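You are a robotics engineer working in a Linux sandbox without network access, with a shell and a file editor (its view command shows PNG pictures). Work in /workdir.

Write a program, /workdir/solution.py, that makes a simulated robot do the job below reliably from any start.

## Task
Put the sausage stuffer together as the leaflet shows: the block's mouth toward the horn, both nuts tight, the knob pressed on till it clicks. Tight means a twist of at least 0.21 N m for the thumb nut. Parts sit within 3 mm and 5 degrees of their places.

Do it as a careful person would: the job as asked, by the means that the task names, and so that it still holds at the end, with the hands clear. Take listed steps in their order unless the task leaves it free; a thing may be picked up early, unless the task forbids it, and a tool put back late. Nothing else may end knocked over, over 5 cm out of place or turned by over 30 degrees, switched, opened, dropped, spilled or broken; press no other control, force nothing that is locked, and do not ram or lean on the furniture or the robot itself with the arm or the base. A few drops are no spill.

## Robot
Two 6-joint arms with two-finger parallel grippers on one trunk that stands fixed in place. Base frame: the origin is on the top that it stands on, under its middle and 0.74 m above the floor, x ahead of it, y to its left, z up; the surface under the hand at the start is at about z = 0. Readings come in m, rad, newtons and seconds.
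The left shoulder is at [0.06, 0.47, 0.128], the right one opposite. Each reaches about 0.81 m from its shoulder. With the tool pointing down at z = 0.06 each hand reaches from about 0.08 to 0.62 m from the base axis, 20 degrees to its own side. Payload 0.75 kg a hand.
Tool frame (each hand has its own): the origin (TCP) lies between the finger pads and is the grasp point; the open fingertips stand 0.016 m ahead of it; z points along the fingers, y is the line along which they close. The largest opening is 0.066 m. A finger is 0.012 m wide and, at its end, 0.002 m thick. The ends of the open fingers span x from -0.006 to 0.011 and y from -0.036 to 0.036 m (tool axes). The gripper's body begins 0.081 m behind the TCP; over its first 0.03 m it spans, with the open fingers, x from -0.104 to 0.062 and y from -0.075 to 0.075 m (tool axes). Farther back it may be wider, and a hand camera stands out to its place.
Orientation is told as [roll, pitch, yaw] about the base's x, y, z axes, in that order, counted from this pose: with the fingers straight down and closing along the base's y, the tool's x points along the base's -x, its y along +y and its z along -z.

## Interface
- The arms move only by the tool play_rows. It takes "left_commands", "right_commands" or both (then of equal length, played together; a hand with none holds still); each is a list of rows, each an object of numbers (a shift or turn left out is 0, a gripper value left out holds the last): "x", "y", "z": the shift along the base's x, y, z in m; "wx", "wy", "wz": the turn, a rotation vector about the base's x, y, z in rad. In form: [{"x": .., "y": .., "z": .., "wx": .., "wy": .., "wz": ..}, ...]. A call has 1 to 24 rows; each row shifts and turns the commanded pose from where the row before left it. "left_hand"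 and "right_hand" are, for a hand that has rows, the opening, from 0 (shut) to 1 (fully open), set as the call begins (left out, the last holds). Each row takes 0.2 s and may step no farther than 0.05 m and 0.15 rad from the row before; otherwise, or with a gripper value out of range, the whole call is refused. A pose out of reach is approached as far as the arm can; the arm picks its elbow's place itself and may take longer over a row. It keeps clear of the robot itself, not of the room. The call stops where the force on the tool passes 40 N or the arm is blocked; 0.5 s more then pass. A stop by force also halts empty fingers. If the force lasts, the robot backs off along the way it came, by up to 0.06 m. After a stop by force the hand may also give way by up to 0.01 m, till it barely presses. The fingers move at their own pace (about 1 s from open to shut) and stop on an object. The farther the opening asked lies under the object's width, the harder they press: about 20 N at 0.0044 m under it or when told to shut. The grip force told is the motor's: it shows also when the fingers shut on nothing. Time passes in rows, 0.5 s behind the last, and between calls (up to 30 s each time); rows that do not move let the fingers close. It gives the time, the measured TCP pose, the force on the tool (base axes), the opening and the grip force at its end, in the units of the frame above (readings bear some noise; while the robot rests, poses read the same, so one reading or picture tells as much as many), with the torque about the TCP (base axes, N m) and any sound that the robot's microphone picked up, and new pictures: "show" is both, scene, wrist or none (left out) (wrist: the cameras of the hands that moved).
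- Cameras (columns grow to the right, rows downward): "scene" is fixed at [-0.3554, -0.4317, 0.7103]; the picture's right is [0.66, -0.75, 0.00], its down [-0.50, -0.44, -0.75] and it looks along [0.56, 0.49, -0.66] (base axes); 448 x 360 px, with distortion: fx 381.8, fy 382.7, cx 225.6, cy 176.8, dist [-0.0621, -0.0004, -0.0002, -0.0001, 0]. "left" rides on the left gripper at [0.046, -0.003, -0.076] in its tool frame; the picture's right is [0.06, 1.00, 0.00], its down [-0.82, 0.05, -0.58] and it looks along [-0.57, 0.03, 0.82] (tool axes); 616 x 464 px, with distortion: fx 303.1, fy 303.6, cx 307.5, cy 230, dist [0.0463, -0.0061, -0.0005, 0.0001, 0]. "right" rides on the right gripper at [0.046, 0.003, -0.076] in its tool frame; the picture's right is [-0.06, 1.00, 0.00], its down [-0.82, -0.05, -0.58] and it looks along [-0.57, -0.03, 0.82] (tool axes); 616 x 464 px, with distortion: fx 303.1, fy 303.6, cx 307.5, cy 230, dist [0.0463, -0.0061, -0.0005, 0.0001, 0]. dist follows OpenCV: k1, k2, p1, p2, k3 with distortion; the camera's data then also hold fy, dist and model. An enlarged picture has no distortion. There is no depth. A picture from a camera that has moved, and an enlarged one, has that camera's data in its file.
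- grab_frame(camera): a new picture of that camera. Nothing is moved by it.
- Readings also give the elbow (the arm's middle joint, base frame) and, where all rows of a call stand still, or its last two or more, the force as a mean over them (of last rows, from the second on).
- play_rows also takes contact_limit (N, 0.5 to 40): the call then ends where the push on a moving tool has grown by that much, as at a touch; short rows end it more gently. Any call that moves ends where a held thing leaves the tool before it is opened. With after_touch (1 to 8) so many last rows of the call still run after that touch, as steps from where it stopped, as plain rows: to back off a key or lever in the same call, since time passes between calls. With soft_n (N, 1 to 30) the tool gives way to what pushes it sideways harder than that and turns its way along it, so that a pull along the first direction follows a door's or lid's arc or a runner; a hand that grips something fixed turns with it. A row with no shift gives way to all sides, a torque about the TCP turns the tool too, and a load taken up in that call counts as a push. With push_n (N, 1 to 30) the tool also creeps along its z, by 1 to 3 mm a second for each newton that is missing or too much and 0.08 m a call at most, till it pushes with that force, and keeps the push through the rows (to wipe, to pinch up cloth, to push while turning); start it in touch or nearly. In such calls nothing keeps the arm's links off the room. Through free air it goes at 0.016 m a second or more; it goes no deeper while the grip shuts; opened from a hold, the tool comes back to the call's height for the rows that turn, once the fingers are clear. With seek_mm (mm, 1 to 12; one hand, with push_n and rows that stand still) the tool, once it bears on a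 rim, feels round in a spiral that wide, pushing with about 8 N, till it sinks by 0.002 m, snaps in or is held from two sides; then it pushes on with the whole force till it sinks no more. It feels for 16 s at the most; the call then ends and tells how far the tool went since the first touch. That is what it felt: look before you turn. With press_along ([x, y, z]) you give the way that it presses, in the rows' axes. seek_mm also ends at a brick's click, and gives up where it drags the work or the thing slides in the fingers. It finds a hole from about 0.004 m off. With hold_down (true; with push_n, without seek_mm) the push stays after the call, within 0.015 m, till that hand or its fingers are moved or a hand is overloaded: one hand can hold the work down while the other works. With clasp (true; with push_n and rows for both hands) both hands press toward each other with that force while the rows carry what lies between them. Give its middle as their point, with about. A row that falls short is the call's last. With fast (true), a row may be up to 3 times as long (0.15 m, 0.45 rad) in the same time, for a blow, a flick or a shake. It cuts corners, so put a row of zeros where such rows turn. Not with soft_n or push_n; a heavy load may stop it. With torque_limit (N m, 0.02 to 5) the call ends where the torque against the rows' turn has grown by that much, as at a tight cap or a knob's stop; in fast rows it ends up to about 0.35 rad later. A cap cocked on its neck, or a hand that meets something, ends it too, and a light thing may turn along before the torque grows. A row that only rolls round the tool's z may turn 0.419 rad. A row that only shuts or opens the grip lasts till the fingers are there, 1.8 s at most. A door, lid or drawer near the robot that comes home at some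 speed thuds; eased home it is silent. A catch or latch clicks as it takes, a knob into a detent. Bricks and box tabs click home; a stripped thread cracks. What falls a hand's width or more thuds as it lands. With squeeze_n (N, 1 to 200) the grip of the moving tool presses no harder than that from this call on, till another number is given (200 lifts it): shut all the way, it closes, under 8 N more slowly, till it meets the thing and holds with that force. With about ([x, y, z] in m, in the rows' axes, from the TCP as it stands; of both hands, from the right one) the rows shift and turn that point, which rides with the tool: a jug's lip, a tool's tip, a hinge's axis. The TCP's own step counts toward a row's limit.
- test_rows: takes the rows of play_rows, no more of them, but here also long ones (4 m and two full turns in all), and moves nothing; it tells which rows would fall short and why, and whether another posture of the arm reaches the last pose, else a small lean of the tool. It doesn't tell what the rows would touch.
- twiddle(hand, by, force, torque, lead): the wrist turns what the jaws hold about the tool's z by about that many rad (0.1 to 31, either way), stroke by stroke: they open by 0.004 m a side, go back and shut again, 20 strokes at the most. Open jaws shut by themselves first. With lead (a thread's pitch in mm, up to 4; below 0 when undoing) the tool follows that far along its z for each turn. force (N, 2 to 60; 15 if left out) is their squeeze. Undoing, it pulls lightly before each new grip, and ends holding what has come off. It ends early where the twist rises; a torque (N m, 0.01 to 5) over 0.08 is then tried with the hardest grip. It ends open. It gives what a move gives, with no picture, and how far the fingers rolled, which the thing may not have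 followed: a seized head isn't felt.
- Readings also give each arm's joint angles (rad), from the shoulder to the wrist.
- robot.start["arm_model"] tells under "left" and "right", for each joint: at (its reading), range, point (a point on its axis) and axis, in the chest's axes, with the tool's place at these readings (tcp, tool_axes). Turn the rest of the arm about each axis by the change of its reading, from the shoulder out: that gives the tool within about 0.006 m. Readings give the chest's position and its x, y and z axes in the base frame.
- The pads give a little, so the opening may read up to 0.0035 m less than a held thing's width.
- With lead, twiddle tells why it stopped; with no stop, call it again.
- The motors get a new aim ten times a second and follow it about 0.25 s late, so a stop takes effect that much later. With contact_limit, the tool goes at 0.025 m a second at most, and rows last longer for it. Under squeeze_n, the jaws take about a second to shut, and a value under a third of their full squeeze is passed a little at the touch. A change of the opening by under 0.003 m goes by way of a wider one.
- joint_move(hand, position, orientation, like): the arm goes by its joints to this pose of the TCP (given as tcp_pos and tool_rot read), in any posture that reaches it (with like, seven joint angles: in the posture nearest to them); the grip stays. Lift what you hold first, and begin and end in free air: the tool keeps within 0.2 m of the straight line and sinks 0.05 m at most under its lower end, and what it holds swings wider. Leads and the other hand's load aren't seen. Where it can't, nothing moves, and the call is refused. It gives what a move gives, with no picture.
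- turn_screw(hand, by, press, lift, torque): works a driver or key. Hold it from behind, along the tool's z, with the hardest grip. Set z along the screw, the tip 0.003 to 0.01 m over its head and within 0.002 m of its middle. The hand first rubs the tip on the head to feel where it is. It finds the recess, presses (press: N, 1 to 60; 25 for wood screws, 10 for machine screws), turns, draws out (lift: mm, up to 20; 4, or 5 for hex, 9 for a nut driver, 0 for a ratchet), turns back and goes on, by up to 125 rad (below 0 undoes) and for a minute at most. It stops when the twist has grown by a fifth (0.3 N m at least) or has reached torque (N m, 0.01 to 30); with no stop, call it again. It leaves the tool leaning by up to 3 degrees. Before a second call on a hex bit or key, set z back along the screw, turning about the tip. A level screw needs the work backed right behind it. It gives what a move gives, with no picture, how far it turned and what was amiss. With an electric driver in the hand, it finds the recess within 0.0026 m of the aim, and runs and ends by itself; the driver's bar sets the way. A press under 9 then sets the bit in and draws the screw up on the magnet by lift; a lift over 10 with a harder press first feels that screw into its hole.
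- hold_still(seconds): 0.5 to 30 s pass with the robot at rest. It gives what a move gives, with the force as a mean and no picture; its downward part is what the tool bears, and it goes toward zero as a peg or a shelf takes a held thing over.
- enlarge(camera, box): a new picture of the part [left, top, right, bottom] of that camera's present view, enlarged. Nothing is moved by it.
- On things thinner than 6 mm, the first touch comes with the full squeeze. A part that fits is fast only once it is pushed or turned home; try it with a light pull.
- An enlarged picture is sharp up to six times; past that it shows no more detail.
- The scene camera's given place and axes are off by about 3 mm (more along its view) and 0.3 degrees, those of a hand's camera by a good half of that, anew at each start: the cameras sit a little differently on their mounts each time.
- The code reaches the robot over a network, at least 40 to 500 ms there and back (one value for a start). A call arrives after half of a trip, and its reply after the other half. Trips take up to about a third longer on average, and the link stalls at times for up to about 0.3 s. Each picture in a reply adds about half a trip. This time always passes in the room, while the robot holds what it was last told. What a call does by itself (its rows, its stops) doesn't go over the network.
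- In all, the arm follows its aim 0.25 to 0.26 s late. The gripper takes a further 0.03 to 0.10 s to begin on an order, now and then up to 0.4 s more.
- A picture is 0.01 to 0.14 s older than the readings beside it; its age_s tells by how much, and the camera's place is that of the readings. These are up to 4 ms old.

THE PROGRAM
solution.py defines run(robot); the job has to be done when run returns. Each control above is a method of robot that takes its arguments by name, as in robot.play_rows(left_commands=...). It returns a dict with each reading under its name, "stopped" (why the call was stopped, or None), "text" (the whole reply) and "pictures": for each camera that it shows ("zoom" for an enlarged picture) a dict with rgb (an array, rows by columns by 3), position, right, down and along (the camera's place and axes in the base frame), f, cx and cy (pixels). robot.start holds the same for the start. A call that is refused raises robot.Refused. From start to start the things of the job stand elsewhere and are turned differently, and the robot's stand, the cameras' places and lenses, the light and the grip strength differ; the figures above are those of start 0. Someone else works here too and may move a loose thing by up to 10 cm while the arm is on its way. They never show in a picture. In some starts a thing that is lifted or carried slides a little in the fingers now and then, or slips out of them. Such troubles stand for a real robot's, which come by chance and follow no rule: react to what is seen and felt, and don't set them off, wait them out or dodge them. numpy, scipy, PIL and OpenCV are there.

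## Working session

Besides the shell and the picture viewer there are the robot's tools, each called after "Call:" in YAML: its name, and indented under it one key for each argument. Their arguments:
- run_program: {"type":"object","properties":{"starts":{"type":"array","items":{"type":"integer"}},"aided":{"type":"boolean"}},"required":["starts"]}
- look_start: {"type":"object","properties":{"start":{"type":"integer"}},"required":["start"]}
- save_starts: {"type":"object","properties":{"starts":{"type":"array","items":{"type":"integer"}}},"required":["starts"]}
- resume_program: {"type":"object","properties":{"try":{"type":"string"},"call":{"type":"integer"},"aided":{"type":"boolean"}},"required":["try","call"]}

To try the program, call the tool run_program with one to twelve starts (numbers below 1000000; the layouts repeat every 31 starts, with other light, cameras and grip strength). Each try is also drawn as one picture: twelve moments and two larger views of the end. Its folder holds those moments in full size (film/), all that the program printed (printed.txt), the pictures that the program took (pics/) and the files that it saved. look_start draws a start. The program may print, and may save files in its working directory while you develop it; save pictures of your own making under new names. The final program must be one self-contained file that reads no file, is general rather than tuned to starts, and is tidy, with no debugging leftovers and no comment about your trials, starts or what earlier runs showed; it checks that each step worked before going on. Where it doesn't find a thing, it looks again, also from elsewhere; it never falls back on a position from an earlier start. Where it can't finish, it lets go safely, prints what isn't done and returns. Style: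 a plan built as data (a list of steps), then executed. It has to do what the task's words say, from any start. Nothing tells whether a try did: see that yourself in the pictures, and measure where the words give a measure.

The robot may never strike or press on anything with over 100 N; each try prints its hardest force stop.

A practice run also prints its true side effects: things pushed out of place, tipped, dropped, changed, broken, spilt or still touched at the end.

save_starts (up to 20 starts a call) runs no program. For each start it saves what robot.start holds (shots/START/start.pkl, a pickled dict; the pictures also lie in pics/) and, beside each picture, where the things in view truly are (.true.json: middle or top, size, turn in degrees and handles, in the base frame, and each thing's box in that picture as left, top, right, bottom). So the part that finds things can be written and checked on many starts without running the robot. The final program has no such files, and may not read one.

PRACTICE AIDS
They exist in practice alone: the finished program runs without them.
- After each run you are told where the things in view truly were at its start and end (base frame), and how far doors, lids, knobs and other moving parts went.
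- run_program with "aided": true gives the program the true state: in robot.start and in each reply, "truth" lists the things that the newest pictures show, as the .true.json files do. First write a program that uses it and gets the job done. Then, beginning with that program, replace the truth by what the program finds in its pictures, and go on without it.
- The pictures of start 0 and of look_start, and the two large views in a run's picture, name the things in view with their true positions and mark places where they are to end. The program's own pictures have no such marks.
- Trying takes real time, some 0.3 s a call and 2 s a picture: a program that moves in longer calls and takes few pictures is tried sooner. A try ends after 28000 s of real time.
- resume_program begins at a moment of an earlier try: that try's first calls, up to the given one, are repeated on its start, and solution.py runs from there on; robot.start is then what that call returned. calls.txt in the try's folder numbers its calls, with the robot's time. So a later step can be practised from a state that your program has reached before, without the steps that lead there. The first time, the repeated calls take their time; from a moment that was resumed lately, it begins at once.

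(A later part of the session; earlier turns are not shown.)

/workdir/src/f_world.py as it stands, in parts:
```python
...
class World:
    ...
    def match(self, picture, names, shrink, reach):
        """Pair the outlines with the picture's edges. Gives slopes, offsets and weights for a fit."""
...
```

Call:
run_program:
  starts: [1,2,6,7,8,9,10,11,12,13,14,15]
  aided: true

```text
start 1: the program ran to its end; ended at 431 s after 305 calls; force stops 0; side effects: none; picture: runs/018_start1/film.png
truly, at the start (base frame, m): stuffer base middle [0.185, 0.016, 0.1], turned -70.0 degrees; outlet block middle [0.075, 0.215, 0.031], turned 0.0 degrees; stuffing horn middle [0.064, -0.224, 0.027], turned -3.0 degrees; stuffer barrel middle [0.202, 0.325, 0.06], turned -90.0 degrees; plunger middle [0.202, 0.215, 0.098], turned -90.0 degrees; barrel lid middle [0.08, 0.325, 0.023], turned -90.0 degrees; spacer sleeve middle [0.245, -0.165, 0.04], turned -93.0 degrees; spacer sleeve middle [0.241, -0.23, 0.04], turned -93.0 degrees; cross bar middle [0.12, -0.234, 0.024], turned -93.0 degrees; guide bush middle [0.238, -0.3, 0.021], turned -93.0 degrees; thumb nut middle [0.185, -0.162, 0.019], turned 87.0 degrees; thumb nut middle [0.181, -0.227, 0.019], turned 87.0 degrees; palm knob middle [0.175, -0.297, 0.031], turned 87.0 degrees; sausage stuffer leaflet middle [0.422, 0.002, 0.133], turned -97.0 degrees; fittings board middle [0.156, -0.236, 0.014], turned -93.0 degrees; barrel board middle [0.14, 0.27, 0.005], turned -90.0 degrees
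truly, at the end (base frame, m): stuffer base middle [0.185, 0.016, 0.1], turned -70.0 degrees; outlet block middle [0.202, 0.022, 0.037], turned -70.0 degrees; stuffing horn middle [0.139, 0.001, 0.035], turned -70.0 degrees; stuffer barrel middle [0.202, 0.021, 0.1], turned -108.0 degrees; plunger middle [0.201, 0.021, 0.146], turned -100.0 degrees; barrel lid middle [0.202, 0.021, 0.157], turned -85.0 degrees; spacer sleeve middle [0.18, 0.082, 0.14], turned -146.0 degrees; spacer sleeve middle [0.224, -0.038, 0.14], turned -73.0 degrees; cross bar middle [0.12, -0.234, 0.024], turned -93.0 degrees; guide bush middle [0.238, -0.3, 0.021], turned -93.0 degrees; thumb nut middle [0.185, -0.162, 0.019], turned 87.0 degrees; barrel board middle [0.14, 0.27, 0.005], turned -90.0 degrees; sausage stuffer leaflet middle [0.422, 0.002, 0.133], turned -97.0 degrees; fittings board middle [0.156, -0.236, 0.014], turned -93.0 degrees

start 2: the program ran to its end; ended at 1080 s after 640 calls; force stops 0; side effects: none; picture: runs/018_start2/film.png
truly, at the start (base frame, m): stuffer base middle [0.139, -0.002, 0.1], turned -85.0 degrees; outlet block middle [0.075, 0.215, 0.031], turned 0.0 degrees; stuffing horn middle [0.06, -0.219, 0.027], turned -2.0 degrees; stuffer barrel middle [0.202, 0.325, 0.06], turned -90.0 degrees; plunger middle [0.202, 0.215, 0.098], turned -90.0 degrees; barrel lid middle [0.08, 0.325, 0.023], turned -90.0 degrees; spacer sleeve middle [0.24, -0.158, 0.04], turned -92.0 degrees; spacer sleeve middle [0.237, -0.223, 0.04], turned -92.0 degrees; cross bar middle [0.115, -0.228, 0.024], turned -92.0 degrees; guide bush middle [0.234, -0.293, 0.021], turned -92.0 degrees; thumb nut middle [0.18, -0.156, 0.019], turned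 88.0 degrees; thumb nut middle [0.177, -0.22, 0.019], turned 88.0 degrees; palm knob middle [0.171, -0.29, 0.031], turned 88.0 degrees; sausage stuffer leaflet middle [0.408, 0.006, 0.133], turned -94.0 degrees; fittings board middle [0.151, -0.229, 0.014], turned -92.0 degrees; barrel board middle [0.14, 0.27, 0.005], turned -90.0 degrees
truly, at the end (base frame, m): stuffer base middle [0.139, -0.002, 0.1], turned -85.0 degrees; outlet block middle [0.158, -0.001, 0.037], turned -85.0 degrees; stuffing horn middle [0.093, -0.006, 0.035], turned -85.0 degrees; stuffer barrel middle [0.158, -0.001, 0.1], turned -133.0 degrees; plunger middle [0.158, 0.0, 0.146], turned -100.0 degrees; barrel lid middle [0.158, 0.0, 0.157], turned 50.0 degrees; spacer sleeve middle [0.152, 0.064, 0.14], turned 123.0 degrees; spacer sleeve middle [0.163, -0.063, 0.14], turned -57.0 degrees; cross bar middle [0.158, 0.001, 0.177], turned -85.0 degrees; guide bush middle [0.159, 0.0, 0.184], turned 140.0 degrees; thumb nut middle [0.152, 0.064, 0.192], turned 102.0 degrees; thumb nut middle [0.163, -0.064, 0.192], turned 28.0 degrees; palm knob middle [0.158, 0.0, 0.239], turned 108.0 degrees; fittings board middle [0.151, -0.23, 0.014], turned -92.0 degrees; sausage stuffer leaflet middle [0.408, 0.006, 0.133], turned -94.0 degrees; barrel board middle [0.14, 0.27, 0.005], turned -90.0 degrees

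start 6: the program ran to its end; ended at 1093 s after 629 calls; force stops 0; side effects: none; picture: runs/018_start6/film.png
truly, at the start (base frame, m): stuffer base middle [0.196, 0.043, 0.1], turned -81.0 degrees; outlet block middle [0.075, 0.215, 0.031], turned 0.0 degrees; stuffing horn middle [0.064, -0.233, 0.027], turned 4.0 degrees; stuffer barrel middle [0.202, 0.325, 0.06], turned -90.0 degrees; plunger middle [0.202, 0.215, 0.098], turned -90.0 degrees; barrel lid middle [0.08, 0.325, 0.023], turned -90.0 degrees; spacer sleeve middle [0.236, -0.152, 0.04], turned -86.0 degrees; spacer sleeve middle [0.24, -0.217, 0.04], turned -86.0 degrees; cross bar middle [0.12, -0.235, 0.024], turned -86.0 degrees; guide bush middle [0.245, -0.287, 0.021], turned -86.0 degrees; thumb nut middle [0.176, -0.156, 0.019], turned 94.0 degrees; thumb nut middle [0.18, -0.221, 0.019], turned 94.0 degrees; palm knob middle [0.182, -0.291, 0.031], turned 94.0 degrees; sausage stuffer leaflet middle [0.413, 0.033, 0.133], turned -92.0 degrees; fittings board middle [0.156, -0.233, 0.014], turned -86.0 degrees; blue dish cloth middle [0.331, -0.522, 0.019], its own corners [[0.221, -0.568, 0.006], [0.315, -0.485, 0.001], [0.454, -0.451, 0.001], [0.329, -0.577, 0.001]], 34% lying open
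truly, at the end (base frame, m): stuffer base middle [0.196, 0.043, 0.1], turned -81.0 degrees; outlet block middle [0.215, 0.046, 0.037], turned -82.0 degrees; stuffing horn middle [0.15, 0.037, 0.035], turned -81.0 degrees; stuffer barrel middle [0.215, 0.047, 0.1], turned -129.0 degrees; plunger middle [0.215, 0.047, 0.146], turned -96.0 degrees; barrel lid middle [0.215, 0.047, 0.157], turned -81.0 degrees; spacer sleeve middle [0.205, 0.11, 0.14], turned -140.0 degrees; spacer sleeve middle [0.224, -0.016, 0.14], turned -76.0 degrees; cross bar middle [0.216, 0.047, 0.177], turned -81.0 degrees; guide bush middle [0.216, 0.047, 0.184], turned -19.0 degrees; thumb nut middle [0.205, 0.11, 0.192], turned -65.0 degrees; thumb nut middle [0.224, -0.017, 0.192], turned 23.0 degrees; palm knob middle [0.215, 0.047, 0.239], turned 102.0 degrees; sausage stuffer leaflet middle [0.413, 0.033, 0.133], turned -92.0 degrees; barrel board middle [0.14, 0.27, 0.005], turned -90.0 degrees; fittings board middle [0.156, -0.232, 0.014], turned -86.0 degrees

start 7: the program ran to its end; ended at 1074 s after 630 calls; force stops 0; side effects: none; picture: runs/018_start7/film.png
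truly, at the start (base frame, m): stuffer base middle [0.152, 0.044, 0.1], turned -93.0 degrees; outlet block middle [0.075, 0.215, 0.031], turned 0.0 degrees; stuffing horn middle [0.056, -0.243, 0.027], turned 4.0 degrees; stuffer barrel middle [0.202, 0.325, 0.06], turned -90.0 degrees; plunger middle [0.202, 0.215, 0.098], turned -90.0 degrees; barrel lid middle [0.08, 0.325, 0.023], turned -90.0 degrees; spacer sleeve middle [0.228, -0.162, 0.04], turned -86.0 degrees; spacer sleeve middle [0.233, -0.227, 0.04], turned -86.0 degrees; cross bar middle [0.113, -0.245, 0.024], turned -86.0 degrees; guide bush middle [0.238, -0.297, 0.021], turned -86.0 degrees; thumb nut middle [0.168, -0.166, 0.019], turned 94.0 degrees; thumb nut middle [0.173, -0.231, 0.019], turned 94.0 degrees; palm knob middle [0.175, -0.301, 0.031], turned 94.0 degrees; sausage stuffer leaflet middle [0.402, 0.033, 0.133], turned -87.0 degrees; fittings board middle [0.149, -0.243, 0.014], turned -86.0 degrees; barrel board middle [0.14, 0.27, 0.005], turned -90.0 degrees
truly, at the end (base frame, m): stuffer base middle [0.152, 0.044, 0.1], turned -93.0 degrees; outlet block middle [0.171, 0.043, 0.037], turned -93.0 degrees; stuffing horn middle [0.104, 0.047, 0.035], turned -93.0 degrees; stuffer barrel middle [0.172, 0.043, 0.1], turned -107.0 degrees; plunger middle [0.172, 0.044, 0.146], turned -108.0 degrees; barrel lid middle [0.173, 0.043, 0.157], turned -92.0 degrees; spacer sleeve middle [0.174, 0.108, 0.14], turned -107.0 degrees; spacer sleeve middle [0.168, -0.02, 0.14], turned -62.0 degrees; cross bar middle [0.172, 0.044, 0.177], turned -93.0 degrees; guide bush middle [0.172, 0.044, 0.184], turned -29.0 degrees; thumb nut middle [0.174, 0.107, 0.192], turned 18.0 degrees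; thumb nut middle [0.167, -0.021, 0.192], turned 84.0 degrees; palm knob middle [0.172, 0.044, 0.239], turned 106.0 degrees; barrel board middle [0.14, 0.27, 0.005], turned -90.0 degrees; sausage stuffer leaflet middle [0.402, 0.033, 0.133], turned -87.0 degrees; fittings board middle [0.149, -0.243, 0.014], turned -86.0 degrees

start 8: the program ran to its end; ended at 1251 s after 775 calls; force stops 0; side effects: none; picture: runs/018_start8/film.png
truly, at the start (base frame, m): stuffer base middle [0.162, 0.017, 0.1], turned -97.0 degrees; outlet block middle [0.075, 0.215, 0.031], turned 0.0 degrees; stuffing horn middle [0.057, -0.231, 0.027], turned -1.0 degrees; stuffer barrel middle [0.202, 0.325, 0.06], turned -90.0 degrees; plunger middle [0.202, 0.215, 0.098], turned -90.0 degrees; barrel lid middle [0.08, 0.325, 0.023], turned -90.0 degrees; spacer sleeve middle [0.236, -0.165, 0.04], turned -91.0 degrees; spacer sleeve middle [0.234, -0.23, 0.04], turned -91.0 degrees; cross bar middle [0.113, -0.238, 0.024], turned -91.0 degrees; guide bush middle [0.233, -0.3, 0.021], turned -91.0 degrees; thumb nut middle [0.176, -0.164, 0.019], turned 89.0 degrees; thumb nut middle [0.174, -0.229, 0.019], turned 89.0 degrees; palm knob middle [0.17, -0.299, 0.031], turned 89.0 degrees; red napkin middle [0.351, 0.56, 0.013], its own corners [[0.419, 0.544, 0.001], [0.426, 0.624, 0.011], [0.249, 0.539, 0.001], [0.358, 0.46, 0.002]], 35% lying open; fittings board middle [0.149, -0.239, 0.014], turned -91.0 degrees; sausage stuffer leaflet middle [0.4, 0.126, 0.133], turned -93.0 degrees
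truly, at the end (base frame, m): stuffer base middle [0.162, 0.016, 0.1], turned -98.0 degrees; outlet block middle [0.181, 0.013, 0.037], turned -98.0 degrees; stuffing horn middle [0.114, 0.023, 0.035], turned -97.0 degrees; stuffer barrel middle [0.181, 0.013, 0.1], turned -112.0 degrees; plunger middle [0.182, 0.013, 0.146], turned -112.0 degrees; barrel lid middle [0.181, 0.013, 0.157], turned 14.0 degrees; spacer sleeve middle [0.189, 0.077, 0.14], turned 144.0 degrees; spacer sleeve middle [0.172, -0.05, 0.14], turned -68.0 degrees; cross bar middle [0.181, 0.014, 0.177], turned -98.0 degrees; guide bush middle [0.181, 0.013, 0.184], turned -38.0 degrees; thumb nut middle [0.189, 0.077, 0.192], turned 54.0 degrees; thumb nut middle [0.172, -0.05, 0.192], turned 77.0 degrees; palm knob middle [0.182, 0.013, 0.239], turned 112.0 degrees; fittings board middle [0.149, -0.24, 0.014], turned -91.0 degrees; barrel board middle [0.14, 0.27, 0.005], turned -90.0 degrees; sausage stuffer leaflet middle [0.4, 0.126, 0.133], turned -93.0 degrees

start 9: the program ran to its end; ended at 963 s after 701 calls; force stops 0; side effects: none; picture: runs/018_start9/film.png
truly, at the start (base frame, m): stuffer base middle [0.174, 0.025, 0.1], turned -112.0 degrees; outlet block middle [0.075, 0.215, 0.031], turned 0.0 degrees; stuffing horn middle [0.062, -0.231, 0.027], turned 2.0 degrees; stuffer barrel middle [0.202, 0.325, 0.06], turned -90.0 degrees; plunger middle [0.202, 0.215, 0.098], turned -90.0 degrees; barrel lid middle [0.08, 0.325, 0.023], turned -90.0 degrees; spacer sleeve middle [0.237, -0.156, 0.04], turned -88.0 degrees; spacer sleeve middle [0.239, -0.221, 0.04], turned -88.0 degrees; cross bar middle [0.119, -0.235, 0.024], turned -88.0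 degrees; guide bush middle [0.242, -0.291, 0.021], turned -88.0 degrees; thumb nut middle [0.177, -0.158, 0.019], turned 92.0 degrees; thumb nut middle [0.179, -0.223, 0.019], turned 92.0 degrees; palm knob middle [0.179, -0.293, 0.031], turned 92.0 degrees; sausage stuffer leaflet middle [0.408, -0.058, 0.133], turned -91.0 degrees; blue dish cloth middle [0.331, -0.522, 0.019], its own corners [[0.221, -0.568, 0.006], [0.315, -0.485, 0.001], [0.454, -0.451, 0.001], [0.329, -0.577, 0.001]], 34% lying open; fittings board middle [0.155, -0.234, 0.014], turned -88.0 degrees
truly, at the end (base frame, m): stuffer base middle [0.177, 0.026, 0.1], turned -114.0 degrees; outlet block middle [0.194, 0.018, 0.037], turned -114.0 degrees; stuffing horn middle [0.134, 0.046, 0.035], turned -114.0 degrees; stuffer barrel middle [0.195, 0.017, 0.1], turned -111.0 degrees; plunger middle [0.195, 0.018, 0.146], turned -114.0 degrees; barrel lid middle [0.195, 0.018, 0.157], turned -84.0 degrees; spacer sleeve middle [0.221, 0.077, 0.14], turned -90.0 degrees; spacer sleeve middle [0.168, -0.04, 0.14], turned -69.0 degrees; cross bar middle [0.195, 0.019, 0.177], turned -114.0 degrees; guide bush middle [0.195, 0.018, 0.184], turned -70.0 degrees; thumb nut middle [0.221, 0.076, 0.192], turned 174.0 degrees; thumb nut middle [0.168, -0.04, 0.192], turned 57.0 degrees; palm knob middle [0.195, 0.018, 0.239], turned 96.0 degrees; sausage stuffer leaflet middle [0.408, -0.058, 0.133], turned -91.0 degrees; fittings board middle [0.155, -0.234, 0.014], turned -88.0 degrees; barrel board middle [0.14, 0.27, 0.005], turned -90.0 degrees

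start 10: the program ran to its end; ended at 902 s after 642 calls; force stops 0; side effects: none; picture: runs/018_start10/film.png
truly, at the start (base frame, m): stuffer base middle [0.191, 0.004, 0.1], turned -72.0 degrees; outlet block middle [0.075, 0.215, 0.031], turned 0.0 degrees; stuffing horn middle [0.063, -0.228, 0.027], turned 2.0 degrees; stuffer barrel middle [0.202, 0.325, 0.06], turned -90.0 degrees; plunger middle [0.202, 0.215, 0.098], turned -90.0 degrees; barrel lid middle [0.08, 0.325, 0.023], turned -90.0 degrees; spacer sleeve middle [0.238, -0.154, 0.04], turned -88.0 degrees; spacer sleeve middle [0.24, -0.219, 0.04], turned -88.0 degrees; cross bar middle [0.119, -0.233, 0.024], turned -88.0 degrees; guide bush middle [0.242, -0.289, 0.021], turned -88.0 degrees; thumb nut middle [0.178, -0.156, 0.019], turned 92.0 degrees; thumb nut middle [0.18, -0.221, 0.019], turned 92.0 degrees; palm knob middle [0.179, -0.291, 0.031], turned 92.0 degrees; sausage stuffer leaflet middle [0.409, 0.002, 0.133], turned -88.0 degrees; fittings board middle [0.155, -0.232, 0.014], turned -88.0 degrees; blue dish cloth middle [0.331, -0.522, 0.019], its own corners [[0.221, -0.568, 0.006], [0.315, -0.485, 0.001], [0.454, -0.451, 0.001], [0.329, -0.577, 0.001]], 34% lying open
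truly, at the end (base frame, m): stuffer base middle [0.191, 0.004, 0.1], turned -72.0 degrees; outlet block middle [0.209, 0.01, 0.037], turned -72.0 degrees; stuffing horn middle [0.146, -0.01, 0.035], turned -72.0 degrees; stuffer barrel middle [0.209, 0.01, 0.1], turned -101.0 degrees; plunger middle [0.209, 0.011, 0.146], turned -102.0 degrees; barrel lid middle [0.209, 0.011, 0.157], turned 63.0 degrees; spacer sleeve middle [0.189, 0.071, 0.14], turned 140.0 degrees; spacer sleeve middle [0.229, -0.051, 0.14], turned -53.0 degrees; cross bar middle [0.209, 0.011, 0.177], turned 108.0 degrees; guide bush middle [0.209, 0.011, 0.184], turned -11.0 degrees; thumb nut middle [0.189, 0.07, 0.192], turned 54.0 degrees; thumb nut middle [0.228, -0.051, 0.192], turned 92.0 degrees; palm knob middle [0.209, 0.011, 0.239], turned 109.0 degrees; sausage stuffer leaflet middle [0.409, 0.002, 0.133], turned -88.0 degrees; fittings board middle [0.155, -0.232, 0.014], turned -88.0 degrees; barrel board middle [0.14, 0.27, 0.005], turned -90.0 degrees

start 11: the program ran to its end; ended at 407 s after 220 calls; force stops 0; side effects: none; picture: runs/018_start11/film.png
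truly, at the start (base frame, m): stuffer base middle [0.203, 0.007, 0.1], turned -83.0 degrees; outlet block middle [0.075, 0.215, 0.031], turned 0.0 degrees; stuffing horn middle [0.054, -0.226, 0.027], turned -2.0 degrees; stuffer barrel middle [0.202, 0.325, 0.06], turned -90.0 degrees; plunger middle [0.202, 0.215, 0.098], turned -90.0 degrees; barrel lid middle [0.08, 0.325, 0.023], turned -90.0 degrees; spacer sleeve middle [0.234, -0.164, 0.04], turned -92.0 degrees; spacer sleeve middle [0.231, -0.229, 0.04], turned -92.0 degrees; cross bar middle [0.11, -0.234, 0.024], turned -92.0 degrees; guide bush middle [0.228, -0.299, 0.021], turned -92.0 degrees; thumb nut middle [0.174, -0.162, 0.019], turned 88.0 degrees; thumb nut middle [0.171, -0.227, 0.019], turned 88.0 degrees; palm knob middle [0.166, -0.297, 0.031], turned 88.0 degrees; sausage stuffer leaflet middle [0.414, 0.039, 0.133], turned -90.0 degrees; fittings board middle [0.146, -0.236, 0.014], turned -92.0 degrees; barrel board middle [0.14, 0.27, 0.005], turned -90.0 degrees
truly, at the end (base frame, m): stuffer base middle [0.203, 0.007, 0.1], turned -83.0 degrees; outlet block middle [0.222, 0.009, 0.037], turned -84.0 degrees; stuffing horn middle [0.155, 0.001, 0.035], turned -83.0 degrees; stuffer barrel middle [0.222, 0.009, 0.1], turned -131.0 degrees; plunger middle [0.223, 0.009, 0.146], turned -98.0 degrees; barrel lid middle [0.08, 0.325, 0.023], turned -90.0 degrees; spacer sleeve middle [0.234, -0.165, 0.04], turned -92.0 degrees; spacer sleeve middle [0.231, -0.229, 0.04], turned -92.0 degrees; cross bar middle [0.11, -0.235, 0.024], turned -92.0 degrees; guide bush middle [0.229, -0.299, 0.021], turned -92.0 degrees; thumb nut middle [0.174, -0.162, 0.019], turned 88.0 degrees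; thumb nut middle [0.171, -0.227, 0.019], turned 88.0 degrees; palm knob middle [0.166, -0.297, 0.031], turned 88.0 degrees; barrel board middle [0.14, 0.27, 0.005], turned -90.0 degrees; sausage stuffer leaflet middle [0.414, 0.039, 0.133], turned -90.0 degrees; fittings board middle [0.146, -0.236, 0.014], turned -92.0 degrees

start 12: the program ran to its end; ended at 932 s after 640 calls; force stops 0; side effects: none; picture: runs/018_start12/film.png
truly, at the start (base frame, m): stuffer base middle [0.16, 0.027, 0.1], turned -70.0 degrees; outlet block middle [0.075, 0.215, 0.031], turned 0.0 degrees; stuffing horn middle [0.073, -0.214, 0.027], turned -6.0 degrees; stuffer barrel middle [0.202, 0.325, 0.06], turned -90.0 degrees; plunger middle [0.202, 0.215, 0.098], turned -90.0 degrees; barrel lid middle [0.08, 0.325, 0.023], turned -90.0 degrees; spacer sleeve middle [0.256, -0.165, 0.04], turned -96.0 degrees; spacer sleeve middle [0.249, -0.229, 0.04], turned -96.0 degrees; cross bar middle [0.128, -0.226, 0.024], turned -96.0 degrees; guide bush middle [0.242, -0.299, 0.021], turned -96.0 degrees; thumb nut middle [0.196, -0.158, 0.019], turned 84.0 degrees; thumb nut middle [0.189, -0.223, 0.019], turned 84.0 degrees; palm knob middle [0.179, -0.292, 0.031], turned 84.0 degrees; sausage stuffer leaflet middle [0.411, 0.037, 0.133], turned -89.0 degrees; fittings board middle [0.163, -0.23, 0.014], turned -96.0 degrees; barrel board middle [0.14, 0.27, 0.005], turned -90.0 degrees
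truly, at the end (base frame, m): stuffer base middle [0.16, 0.027, 0.1], turned -70.0 degrees; outlet block middle [0.178, 0.034, 0.037], turned -70.0 degrees; stuffing horn middle [0.114, 0.011, 0.035], turned -70.0 degrees; stuffer barrel middle [0.178, 0.034, 0.1], turned -131.0 degrees; plunger middle [0.178, 0.034, 0.146], turned -99.0 degrees; barrel lid middle [0.178, 0.034, 0.157], turned -85.0 degrees; spacer sleeve middle [0.155, 0.094, 0.14], turned 61.0 degrees; spacer sleeve middle [0.199, -0.027, 0.14], turned -76.0 degrees; cross bar middle [0.178, 0.035, 0.177], turned 110.0 degrees; guide bush middle [0.178, 0.034, 0.184], turned -25.0 degrees; thumb nut middle [0.155, 0.094, 0.192], turned 68.0 degrees; thumb nut middle [0.199, -0.026, 0.192], turned 84.0 degrees; palm knob middle [0.178, 0.034, 0.239], turned 104.0 degrees; sausage stuffer leaflet middle [0.411, 0.037, 0.133], turned -89.0 degrees; fittings board middle [0.163, -0.23, 0.014], turned -96.0 degrees; barrel board middle [0.14, 0.27, 0.005], turned -90.0 degrees

start 13: the program ran to its end; ended at 982 s after 614 calls; force stops 0; side effects: none; picture: runs/018_start13/film.png
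truly, at the start (base frame, m): stuffer base middle [0.195, 0.0, 0.1], turned -99.0 degrees; outlet block middle [0.076, 0.203, 0.031], turned 0.0 degrees; stuffing horn middle [0.05, -0.215, 0.027], turned -6.0 degrees; stuffer barrel middle [0.203, 0.313, 0.06], turned -90.0 degrees; plunger middle [0.203, 0.203, 0.098], turned -90.0 degrees; barrel lid middle [0.081, 0.313, 0.023], turned -90.0 degrees; spacer sleeve middle [0.233, -0.165, 0.04], turned -96.0 degrees; spacer sleeve middle [0.226, -0.23, 0.04], turned -96.0 degrees; cross bar middle [0.105, -0.227, 0.024], turned -96.0 degrees; guide bush middle [0.219, -0.3, 0.021], turned -96.0 degrees; thumb nut middle [0.173, -0.159, 0.019], turned 84.0 degrees; thumb nut middle [0.167, -0.224, 0.019], turned 84.0 degrees; palm knob middle [0.156, -0.293, 0.031], turned 84.0 degrees; sausage stuffer leaflet middle [0.421, 0.03, 0.133], turned -86.0 degrees; fittings board middle [0.141, -0.231, 0.014], turned -96.0 degrees; barrel board middle [0.141, 0.258, 0.005], turned -90.0 degrees
truly, at the end (base frame, m): stuffer base middle [0.195, 0.001, 0.1], turned -99.0 degrees; outlet block middle [0.213, -0.002, 0.037], turned -100.0 degrees; stuffing horn middle [0.148, 0.009, 0.035], turned -99.0 degrees; stuffer barrel middle [0.214, -0.002, 0.1], turned -114.0 degrees; plunger middle [0.214, -0.001, 0.146], turned -99.0 degrees; barrel lid middle [0.213, -0.001, 0.157], turned -68.0 degrees; spacer sleeve middle [0.223, 0.061, 0.14], turned -91.0 degrees; spacer sleeve middle [0.203, -0.065, 0.14], turned -75.0 degrees; cross bar middle [0.214, -0.002, 0.177], turned -99.0 degrees; guide bush middle [0.214, -0.001, 0.184], turned -47.0 degrees; thumb nut middle [0.203, -0.066, 0.192], turned 114.0 degrees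; thumb nut middle [0.223, 0.061, 0.192], turned 27.0 degrees; palm knob middle [0.214, -0.001, 0.239], turned 106.0 degrees; fittings board middle [0.14, -0.232, 0.014], turned -96.0 degrees; sausage stuffer leaflet middle [0.421, 0.03, 0.133], turned -86.0 degrees; barrel board middle [0.141, 0.258, 0.005], turned -90.0 degrees

start 14: the program ran to its end; ended at 602 s after 464 calls; force stops 0; side effects: none; picture: runs/018_start14/film.png
truly, at the start (base frame, m): stuffer base middle [0.186, 0.014, 0.1], turned -98.0 degrees; outlet block middle [0.075, 0.215, 0.031], turned 0.0 degrees; stuffing horn middle [0.08, -0.228, 0.027], turned -1.0 degrees; stuffer barrel middle [0.202, 0.325, 0.06], turned -90.0 degrees; plunger middle [0.202, 0.215, 0.098], turned -90.0 degrees; barrel lid middle [0.08, 0.325, 0.023], turned -90.0 degrees; spacer sleeve middle [0.259, -0.163, 0.04], turned -91.0 degrees; spacer sleeve middle [0.257, -0.228, 0.04], turned -91.0 degrees; cross bar middle [0.136, -0.236, 0.024], turned -91.0 degrees; guide bush middle [0.256, -0.298, 0.021], turned -91.0 degrees; thumb nut middle [0.199, -0.162, 0.019], turned 89.0 degrees; thumb nut middle [0.197, -0.227, 0.019], turned 89.0 degrees; palm knob middle [0.193, -0.297, 0.031], turned 89.0 degrees; sausage stuffer leaflet middle [0.409, 0.031, 0.133], turned -89.0 degrees; fittings board middle [0.172, -0.236, 0.014], turned -91.0 degrees; barrel board middle [0.14, 0.27, 0.005], turned -90.0 degrees
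truly, at the end (base frame, m): stuffer base middle [0.186, 0.009, 0.1], turned -103.0 degrees; outlet block middle [0.204, 0.005, 0.037], turned -103.0 degrees; stuffing horn middle [0.14, 0.02, 0.035], turned -102.0 degrees; stuffer barrel middle [0.205, 0.004, 0.1], turned -115.0 degrees; plunger middle [0.204, 0.005, 0.146], turned -103.0 degrees; barrel lid middle [0.205, 0.005, 0.157], turned 122.0 degrees; spacer sleeve middle [0.218, 0.067, 0.14], turned -83.0 degrees; spacer sleeve middle [0.19, -0.057, 0.14], turned -73.0 degrees; cross bar middle [0.204, 0.005, 0.177], turned -103.0 degrees; guide bush middle [0.204, 0.005, 0.184], turned -46.0 degrees; thumb nut middle [0.198, -0.162, 0.019], turned 89.0 degrees; thumb nut middle [0.19, -0.058, 0.192], turned 78.0 degrees; palm knob middle [0.193, -0.297, 0.031], turned 89.0 degrees; sausage stuffer leaflet middle [0.409, 0.031, 0.133], turned -89.0 degrees; fittings board middle [0.172, -0.237, 0.014], turned -91.0 degrees; barrel board middle [0.14, 0.27, 0.005], turned -90.0 degrees

start 15: the program ran to its end; ended at 1085 s after 636 calls; force stops 0; side effects: none; picture: runs/018_start15/film.png
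truly, at the start (base frame, m): stuffer base middle [0.179, 0.018, 0.1], turned -126.0 degrees; outlet block middle [0.075, 0.215, 0.031], turned 0.0 degrees; stuffing horn middle [0.048, -0.223, 0.027], turned 0.0 degrees; stuffer barrel middle [0.202, 0.325, 0.06], turned -90.0 degrees; plunger middle [0.202, 0.215, 0.098], turned -90.0 degrees; barrel lid middle [0.08, 0.325, 0.023], turned -90.0 degrees; spacer sleeve middle [0.225, -0.155, 0.04], turned -90.0 degrees; spacer sleeve middle [0.225, -0.22, 0.04], turned -90.0 degrees; cross bar middle [0.104, -0.23, 0.024], turned -90.0 degrees; guide bush middle [0.225, -0.29, 0.021], turned -90.0 degrees; thumb nut middle [0.165, -0.155, 0.019], turned 90.0 degrees; thumb nut middle [0.165, -0.22, 0.019], turned 90.0 degrees; palm knob middle [0.162, -0.29, 0.031], turned 90.0 degrees; sausage stuffer leaflet middle [0.421, 0.057, 0.133], turned -89.0 degrees; fittings board middle [0.14, -0.23, 0.014], turned -90.0 degrees; barrel board middle [0.14, 0.27, 0.005], turned -90.0 degrees
truly, at the end (base frame, m): stuffer base middle [0.179, 0.019, 0.1], turned -125.0 degrees; outlet block middle [0.195, 0.008, 0.037], turned -125.0 degrees; stuffing horn middle [0.14, 0.047, 0.035], turned -125.0 degrees; stuffer barrel middle [0.195, 0.008, 0.1], turned -109.0 degrees; plunger middle [0.195, 0.008, 0.146], turned -110.0 degrees; barrel lid middle [0.195, 0.008, 0.157], turned 129.0 degrees; spacer sleeve middle [0.232, 0.06, 0.14], turned 87.0 degrees; spacer sleeve middle [0.158, -0.044, 0.14], turned -80.0 degrees; cross bar middle [0.195, 0.009, 0.177], turned -126.0 degrees; guide bush middle [0.194, 0.009, 0.184], turned -65.0 degrees; thumb nut middle [0.157, -0.044, 0.192], turned 63.0 degrees; thumb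 nut middle [0.231, 0.06, 0.192], turned 8.0 degrees; palm knob middle [0.195, 0.008, 0.239], turned 100.0 degrees; fittings board middle [0.14, -0.231, 0.014], turned -90.0 degrees; barrel board middle [0.14, 0.27, 0.005], turned -90.0 degrees; sausage stuffer leaflet middle [0.421, 0.057, 0.133], turned -89.0 degrees
```

```bash
cd /workdir; cat > dev/sum.sh <<'EOF'
for d in /workdir/runs/$1_*; do echo "== $(basename $d) $(grep -c placed $d/printed.txt) steps; $(grep '  twist' $d/printed.txt | awk '{printf "%s ", $2}') $(grep ^END $d/printed.txt)"; grep -v -E "^ +(look|seek|route|follow|nudge|push|grip|lowered|grasp|gap|wide|twist)|^ *$|^CHECK|^STEP|^END|placed|torque grew|heard: snap" $d/printed.txt | cut -c1-${2:-150} | head -${3:-14}; done
EOF
bash dev/sum.sh 018
```

```text
== 018_start1 6 steps;  END t 429.9 cpu 127
    identify False horn [0.0 0.0 1.0 379.6 -202.8 27.0]
the sleeve 2 is not in its place
the sleeve 2 is no longer where it was
the sleeve 2 is no longer where it was
      ! 300 play_rows ["right hand out of reach, approached as far as the arm can: row 1 (row 1: the arm would meet the robot's body; short by 0.008 m
the sleeve 2 is no longer where it was
FAILED 305 Trouble('the sleeve 2 is not in its place')
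== 018_start10 14 steps; 0.37 0.4  END t 902.0 cpu 182
    identify False sleeve 2 [0.0 0.0 1.0 178.0 -212.3 10.0]
    identify False sleeve 2 [0.0 0.0 1.0 186.7 -212.2 10.0]
    identify False sleeve 2 [0.0 0.0 1.0 176.3 -148.1 10.0]
== 018_start11 4 steps;  END t 406.9 cpu 90
      ! 179 play_rows ["left hand out of reach, approached as far as the arm can: row 2 (row 2: the arm would meet the robot's body; short by 0.003 m 
      ! 181 play_rows ["left hand out of reach, approached as far as the arm can: row 1 (row 1: the arm would meet the robot's body; short by 0.009 m 
      ! 182 play_rows ["left hand out of reach, approached as far as the arm can: row 1 (row 1: the arm would meet the robot's body; short by 0.008 m 
      ! 183 play_rows ["left hand out of reach, approached as far as the arm can: row 1 (row 1: the arm would meet the robot's body; short by 0.008 m 
the fingers missed the lid
      ! 192 play_rows ["left hand out of reach, approached as far as the arm can: row 1 (row 1: the arm would meet the robot's body; short by 0.009 m 
      ! 193 play_rows ["left hand out of reach, approached as far as the arm can: row 1 (row 1: the arm would meet the robot's body; short by 0.009 m 
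      ! 194 play_rows ["left hand out of reach, approached as far as the arm can: row 1 (row 1: the arm would meet the robot's body; short by 0.007 m 
the fingers missed the lid
      ! 203 play_rows ["left hand out of reach, approached as far as the arm can: row 1 (row 1: the arm would meet the robot's body; short by 0.008 m 
      ! 204 play_rows ["left hand out of reach, approached as far as the arm can: row 1 (row 1: the arm would meet the robot's body; short by 0.01 m a
      ! 205 play_rows ["left hand out of reach, approached as far as the arm can: row 1 (row 1: the arm would meet the robot's body; short by 0.008 m 
the fingers missed the lid
      ! 214 play_rows ["left hand out of reach, approached as far as the arm can: row 1 (row 1: the arm would meet the robot's body; short by 0.009 m 
== 018_start12 14 steps; 0.31 0.39  END t 931.7 cpu 181
    identify False horn [0.0 0.0 1.0 -2.3 -397.7 27.0]
    identify False horn [0.0 0.0 1.0 -86.1 -409.4 27.0]
== 018_start13 14 steps; 0.36 0.39  END t 981.4 cpu 173
== 018_start14 10 steps;  END t 601.7 cpu 142
the nut 1 is not seen on its post
the nut 1 is not seen on its post
the nut 1 is not seen on its post
the nut 1 is not seen on its post
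FAILED 464 Trouble('the nut 1 is not in its place')
== 018_start15 14 steps; 0.41 0.41  END t 1084.2 cpu 173
    identify False sleeve 2 [0.0 0.0 1.0 168.9 -215.7 10.0]
    identify False sleeve 2 [0.0 0.0 1.0 159.9 -214.4 10.0]
    identify False sleeve 2 [0.0 0.0 1.0 166.5 -159.7 10.0]
== 018_start2 14 steps; 0.4 0.36  END t 1078.7 cpu 185
    identify False nut 2 [0.0 0.0 1.0 301.5 -466.2 10.0]
    identify False nut 2 [0.0 0.0 1.0 358.7 -483.8 10.0]
    identify False nut 2 [0.0 0.0 1.0 308.3 -490.2 10.0]
== 018_start6 14 steps; 0.37 0.39  END t 1092.5 cpu 169
    identify False horn [0.0 0.0 1.0 1.9 -385.9 27.0]
    identify False horn [0.0 0.0 1.0 -77.1 -403.6 27.0]
== 018_start7 14 steps; 0.36 0.36  END t 1073.0 cpu 186
== 018_start8 14 steps; 0.4 0.37  END t 1250.3 cpu 196
the block does not go in
      ! 301 play_rows ['stopped in row 1 (left hand): the held thing left the tool; the commanded pose is now the measured one'] 
the lid has slipped out of the fingers
    identify True lid [-0.0 0.0 1.0 84.8 327.8 10.6]
== 018_start9 14 steps; 0.39 0.37  END t 962.3 cpu 187
the block sticks 4 mm above its seat
```

```bash
cd /workdir; cat > dev/lg.sh <<'EOF'
# lg.sh run_start from to [width]
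awk -v a=$2 -v b=$3 '{ if (match($0,/(look|nudge|push|follow|grip|!) +[0-9]+/)) { s=substr($0,RSTART,RLENGTH); sub(/[^0-9]*/,"",s); n=s+0 } if (n>=a && n<=b) print }' /workdir/runs/$1/printed.txt | grep -v "^ *$" | sed -E 's/^ +//; s/ cpu [0-9.]+//' | cut -c1-${4:-170}
EOF
grep -n -B9 -m1 "sleeve 2 is not in its" runs/018_start1/printed.txt | cut -c1-260; echo; grep -m1 -A1 "! 179" runs/018_start11/printed.txt | cut -c1-420; bash dev/lg.sh 018_start11 176 178; echo; grep -B22 -m1 "not seen on its post" runs/018_start14/printed.txt | cut -c1-200; grep -c "out of reach" runs/018*/printed.txt | tr '\n' ' '
```

```text
342-      push  266 z 214.8 err [0.1 -0.4 1.1] F [0.7 21.8 4.4] w 16.0
343-      push  267 z 202.2 err [0.2 -0.4 -3.6] F [1.2 21.2 3.9] w 16.0
344-      push  268 z 187.6 err [-0.3 -0.3 -5.6] F [0.4 7.8 3.4] w 16.0
345-      push  269 z 177.2 err [0.1 -0.4 -4.4] F [0.3 7.9 4.4] w 16.0
346-    lowered, left -4.4
347-      grip 271 29.7 30.0 0.0
348-      follow 272 err [-0.5 -0.2 -1.3 0.0 -0.1 0.0] w 30.0
349-    seek sleeve 2 0.9 [0.0 -0.6 0.9 -0.4 -0.2 0.0]
350-    look 275 rls base 85/71,92/146,73/68 barrel 68/33,87/105,70/52 plunger 86/11,-,- lid 76/135,99/7,97/24 horn -,99/9,- sleeve 2 87/61,86/100,85/45
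351:the sleeve 2 is not in its place

      ! 179 play_rows ["left hand out of reach, approached as far as the arm can: row 2 (row 2: the arm would meet the robot's body; short by 0.003 m and 0.0 rad)"] None
      follow 179 err [0.1 0.7 20.3 -0.1 -0.2 0.2] w 52.2
look 176 s base 73/91 block 29/4 barrel 55/53 plunger 70/14 horn 61/13
wide bush 69/19 base 73/91 bar 94/48 lid 87/14 sleeve 1 86/15 knob 89/19 nut 1 92/12 nut 2 88/12 sleeve 2 81/15
placed plunger [0.2 1.8 57.9]
CHECKPOINT 4 call 176 t 327.7
STEP 4 fit lid
route left 46 gap 16.1 to [79.5 326.5 81.2]
follow 177 err [0.3 -1.1 0.5 -0.3 -0.2 0.0] w 52.2
seek lid 0.86 [-0.5 1.0 -0.0 -0.0 0.0 -0.0]
look 178 l base 70/65 block 19/5 barrel 97/13

    look 398 rls base 87/36,-,86/68 barrel -,-,96/51 plunger -,95/60,- lid 98/36,96/33,83/18 horn 87/14,-,99/9 sleeve 1 -,99/49,95/30 sleeve 2 -,-,99/5 bar 79/84,95/136,87/60 bush 74/36,79/95,87/7 nut
      gap 4.6 in tool [0.6 0.4 18.9]
      nudge 399 z 207.2 err [-0.0 0.0 0.7] F [-1.8 -2.9 -4.6] w 49.7
      grip 401 0 29.9 21.6
      grip 404 50 49.9 0.0
    look 408 rls base 87/36,-,86/72 block -,-,99/0 barrel -,-,94/54 plunger -,95/60,- lid 97/35,97/33,72/18 horn 79/14,-,99/10 sleeve 1 -,98/51,98/30 sleeve 2 -,-,99/4 bar 77/84,96/134,88/59 bush 89/3
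      gap 3.5 in tool [1.1 0.2 19.3]
      nudge 409 z 205.7 err [0.5 0.4 0.3] F [-0.5 -0.3 0.0] w 49.9
      grip 411 0 30.4 21.9
      grip 414 50 50.2 0.1
    look 418 rls base 85/35,-,86/73 block -,-,99/1 barrel -,-,92/56 plunger -,95/60,- lid 99/35,98/33,80/17 horn 82/14,-,99/9 sleeve 1 -,98/53,96/30 sleeve 2 -,-,99/3 bar 79/84,97/132,87/52 bush 75/36
      gap 2.3 in tool [1.6 0.6 19.4]
      nudge 419 z 203.2 err [-0.1 -0.4 -1.1] F [-5.4 -10.4 -4.5] w 50.2
      grip 421 0 30.700000000000003 22.1
      grip 425 50 50.4 0.0
    look 429 rls base 85/36,-,86/73 block -,-,99/1 barrel -,62/1,92/57 plunger -,96/60,- lid 98/36,99/33,81/18 horn 84/14,-,99/8 sleeve 1 -,98/54,96/30 sleeve 2 -,-,99/3 bar 79/83,95/131,86/50 bush 87
      gap 1.3 in tool [0.9 0.8 19.4]
      nudge 430 z 202.7 err [-0.6 0.5 -0.5] F [-1.2 -3.9 -0.2] w 50.4
      grip 432 0 30.900000000000002 21.9
      ! 434 play_rows ['stopped in row 8 (right hand): the torque grew by the amount asked; the commanded pose is now the measured one'] 
      grip 436 50 49.9 0.2
    look 440 rls base 10/70,-,17/68 block -,-,14/1 barrel 20/36,-,14/57 plunger -,30/60,51/4 lid 7/29,4/33,14/21 horn -,-,16/8 sleeve 1 0/9,8/54,70/30 sleeve 2 -,-,0/16 bar 19/75,13/121,27/107 bush 22
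the nut 1 is not seen on its post
runs/018_start1/printed.txt:1 runs/018_start10/printed.txt:0 runs/018_start11/printed.txt:13 runs/018_start12/printed.txt:0 runs/018_start13/printed.txt:0 runs/018_start14/printed.txt:0 runs/018_start15/printed.txt:0 runs/018_start2/printed.txt:0 runs/018_start6/printed.txt:0 runs/018_start7/printed.txt:0 runs/018_start8/printed.txt:0 runs/018_start9/printed.txt:0 
```

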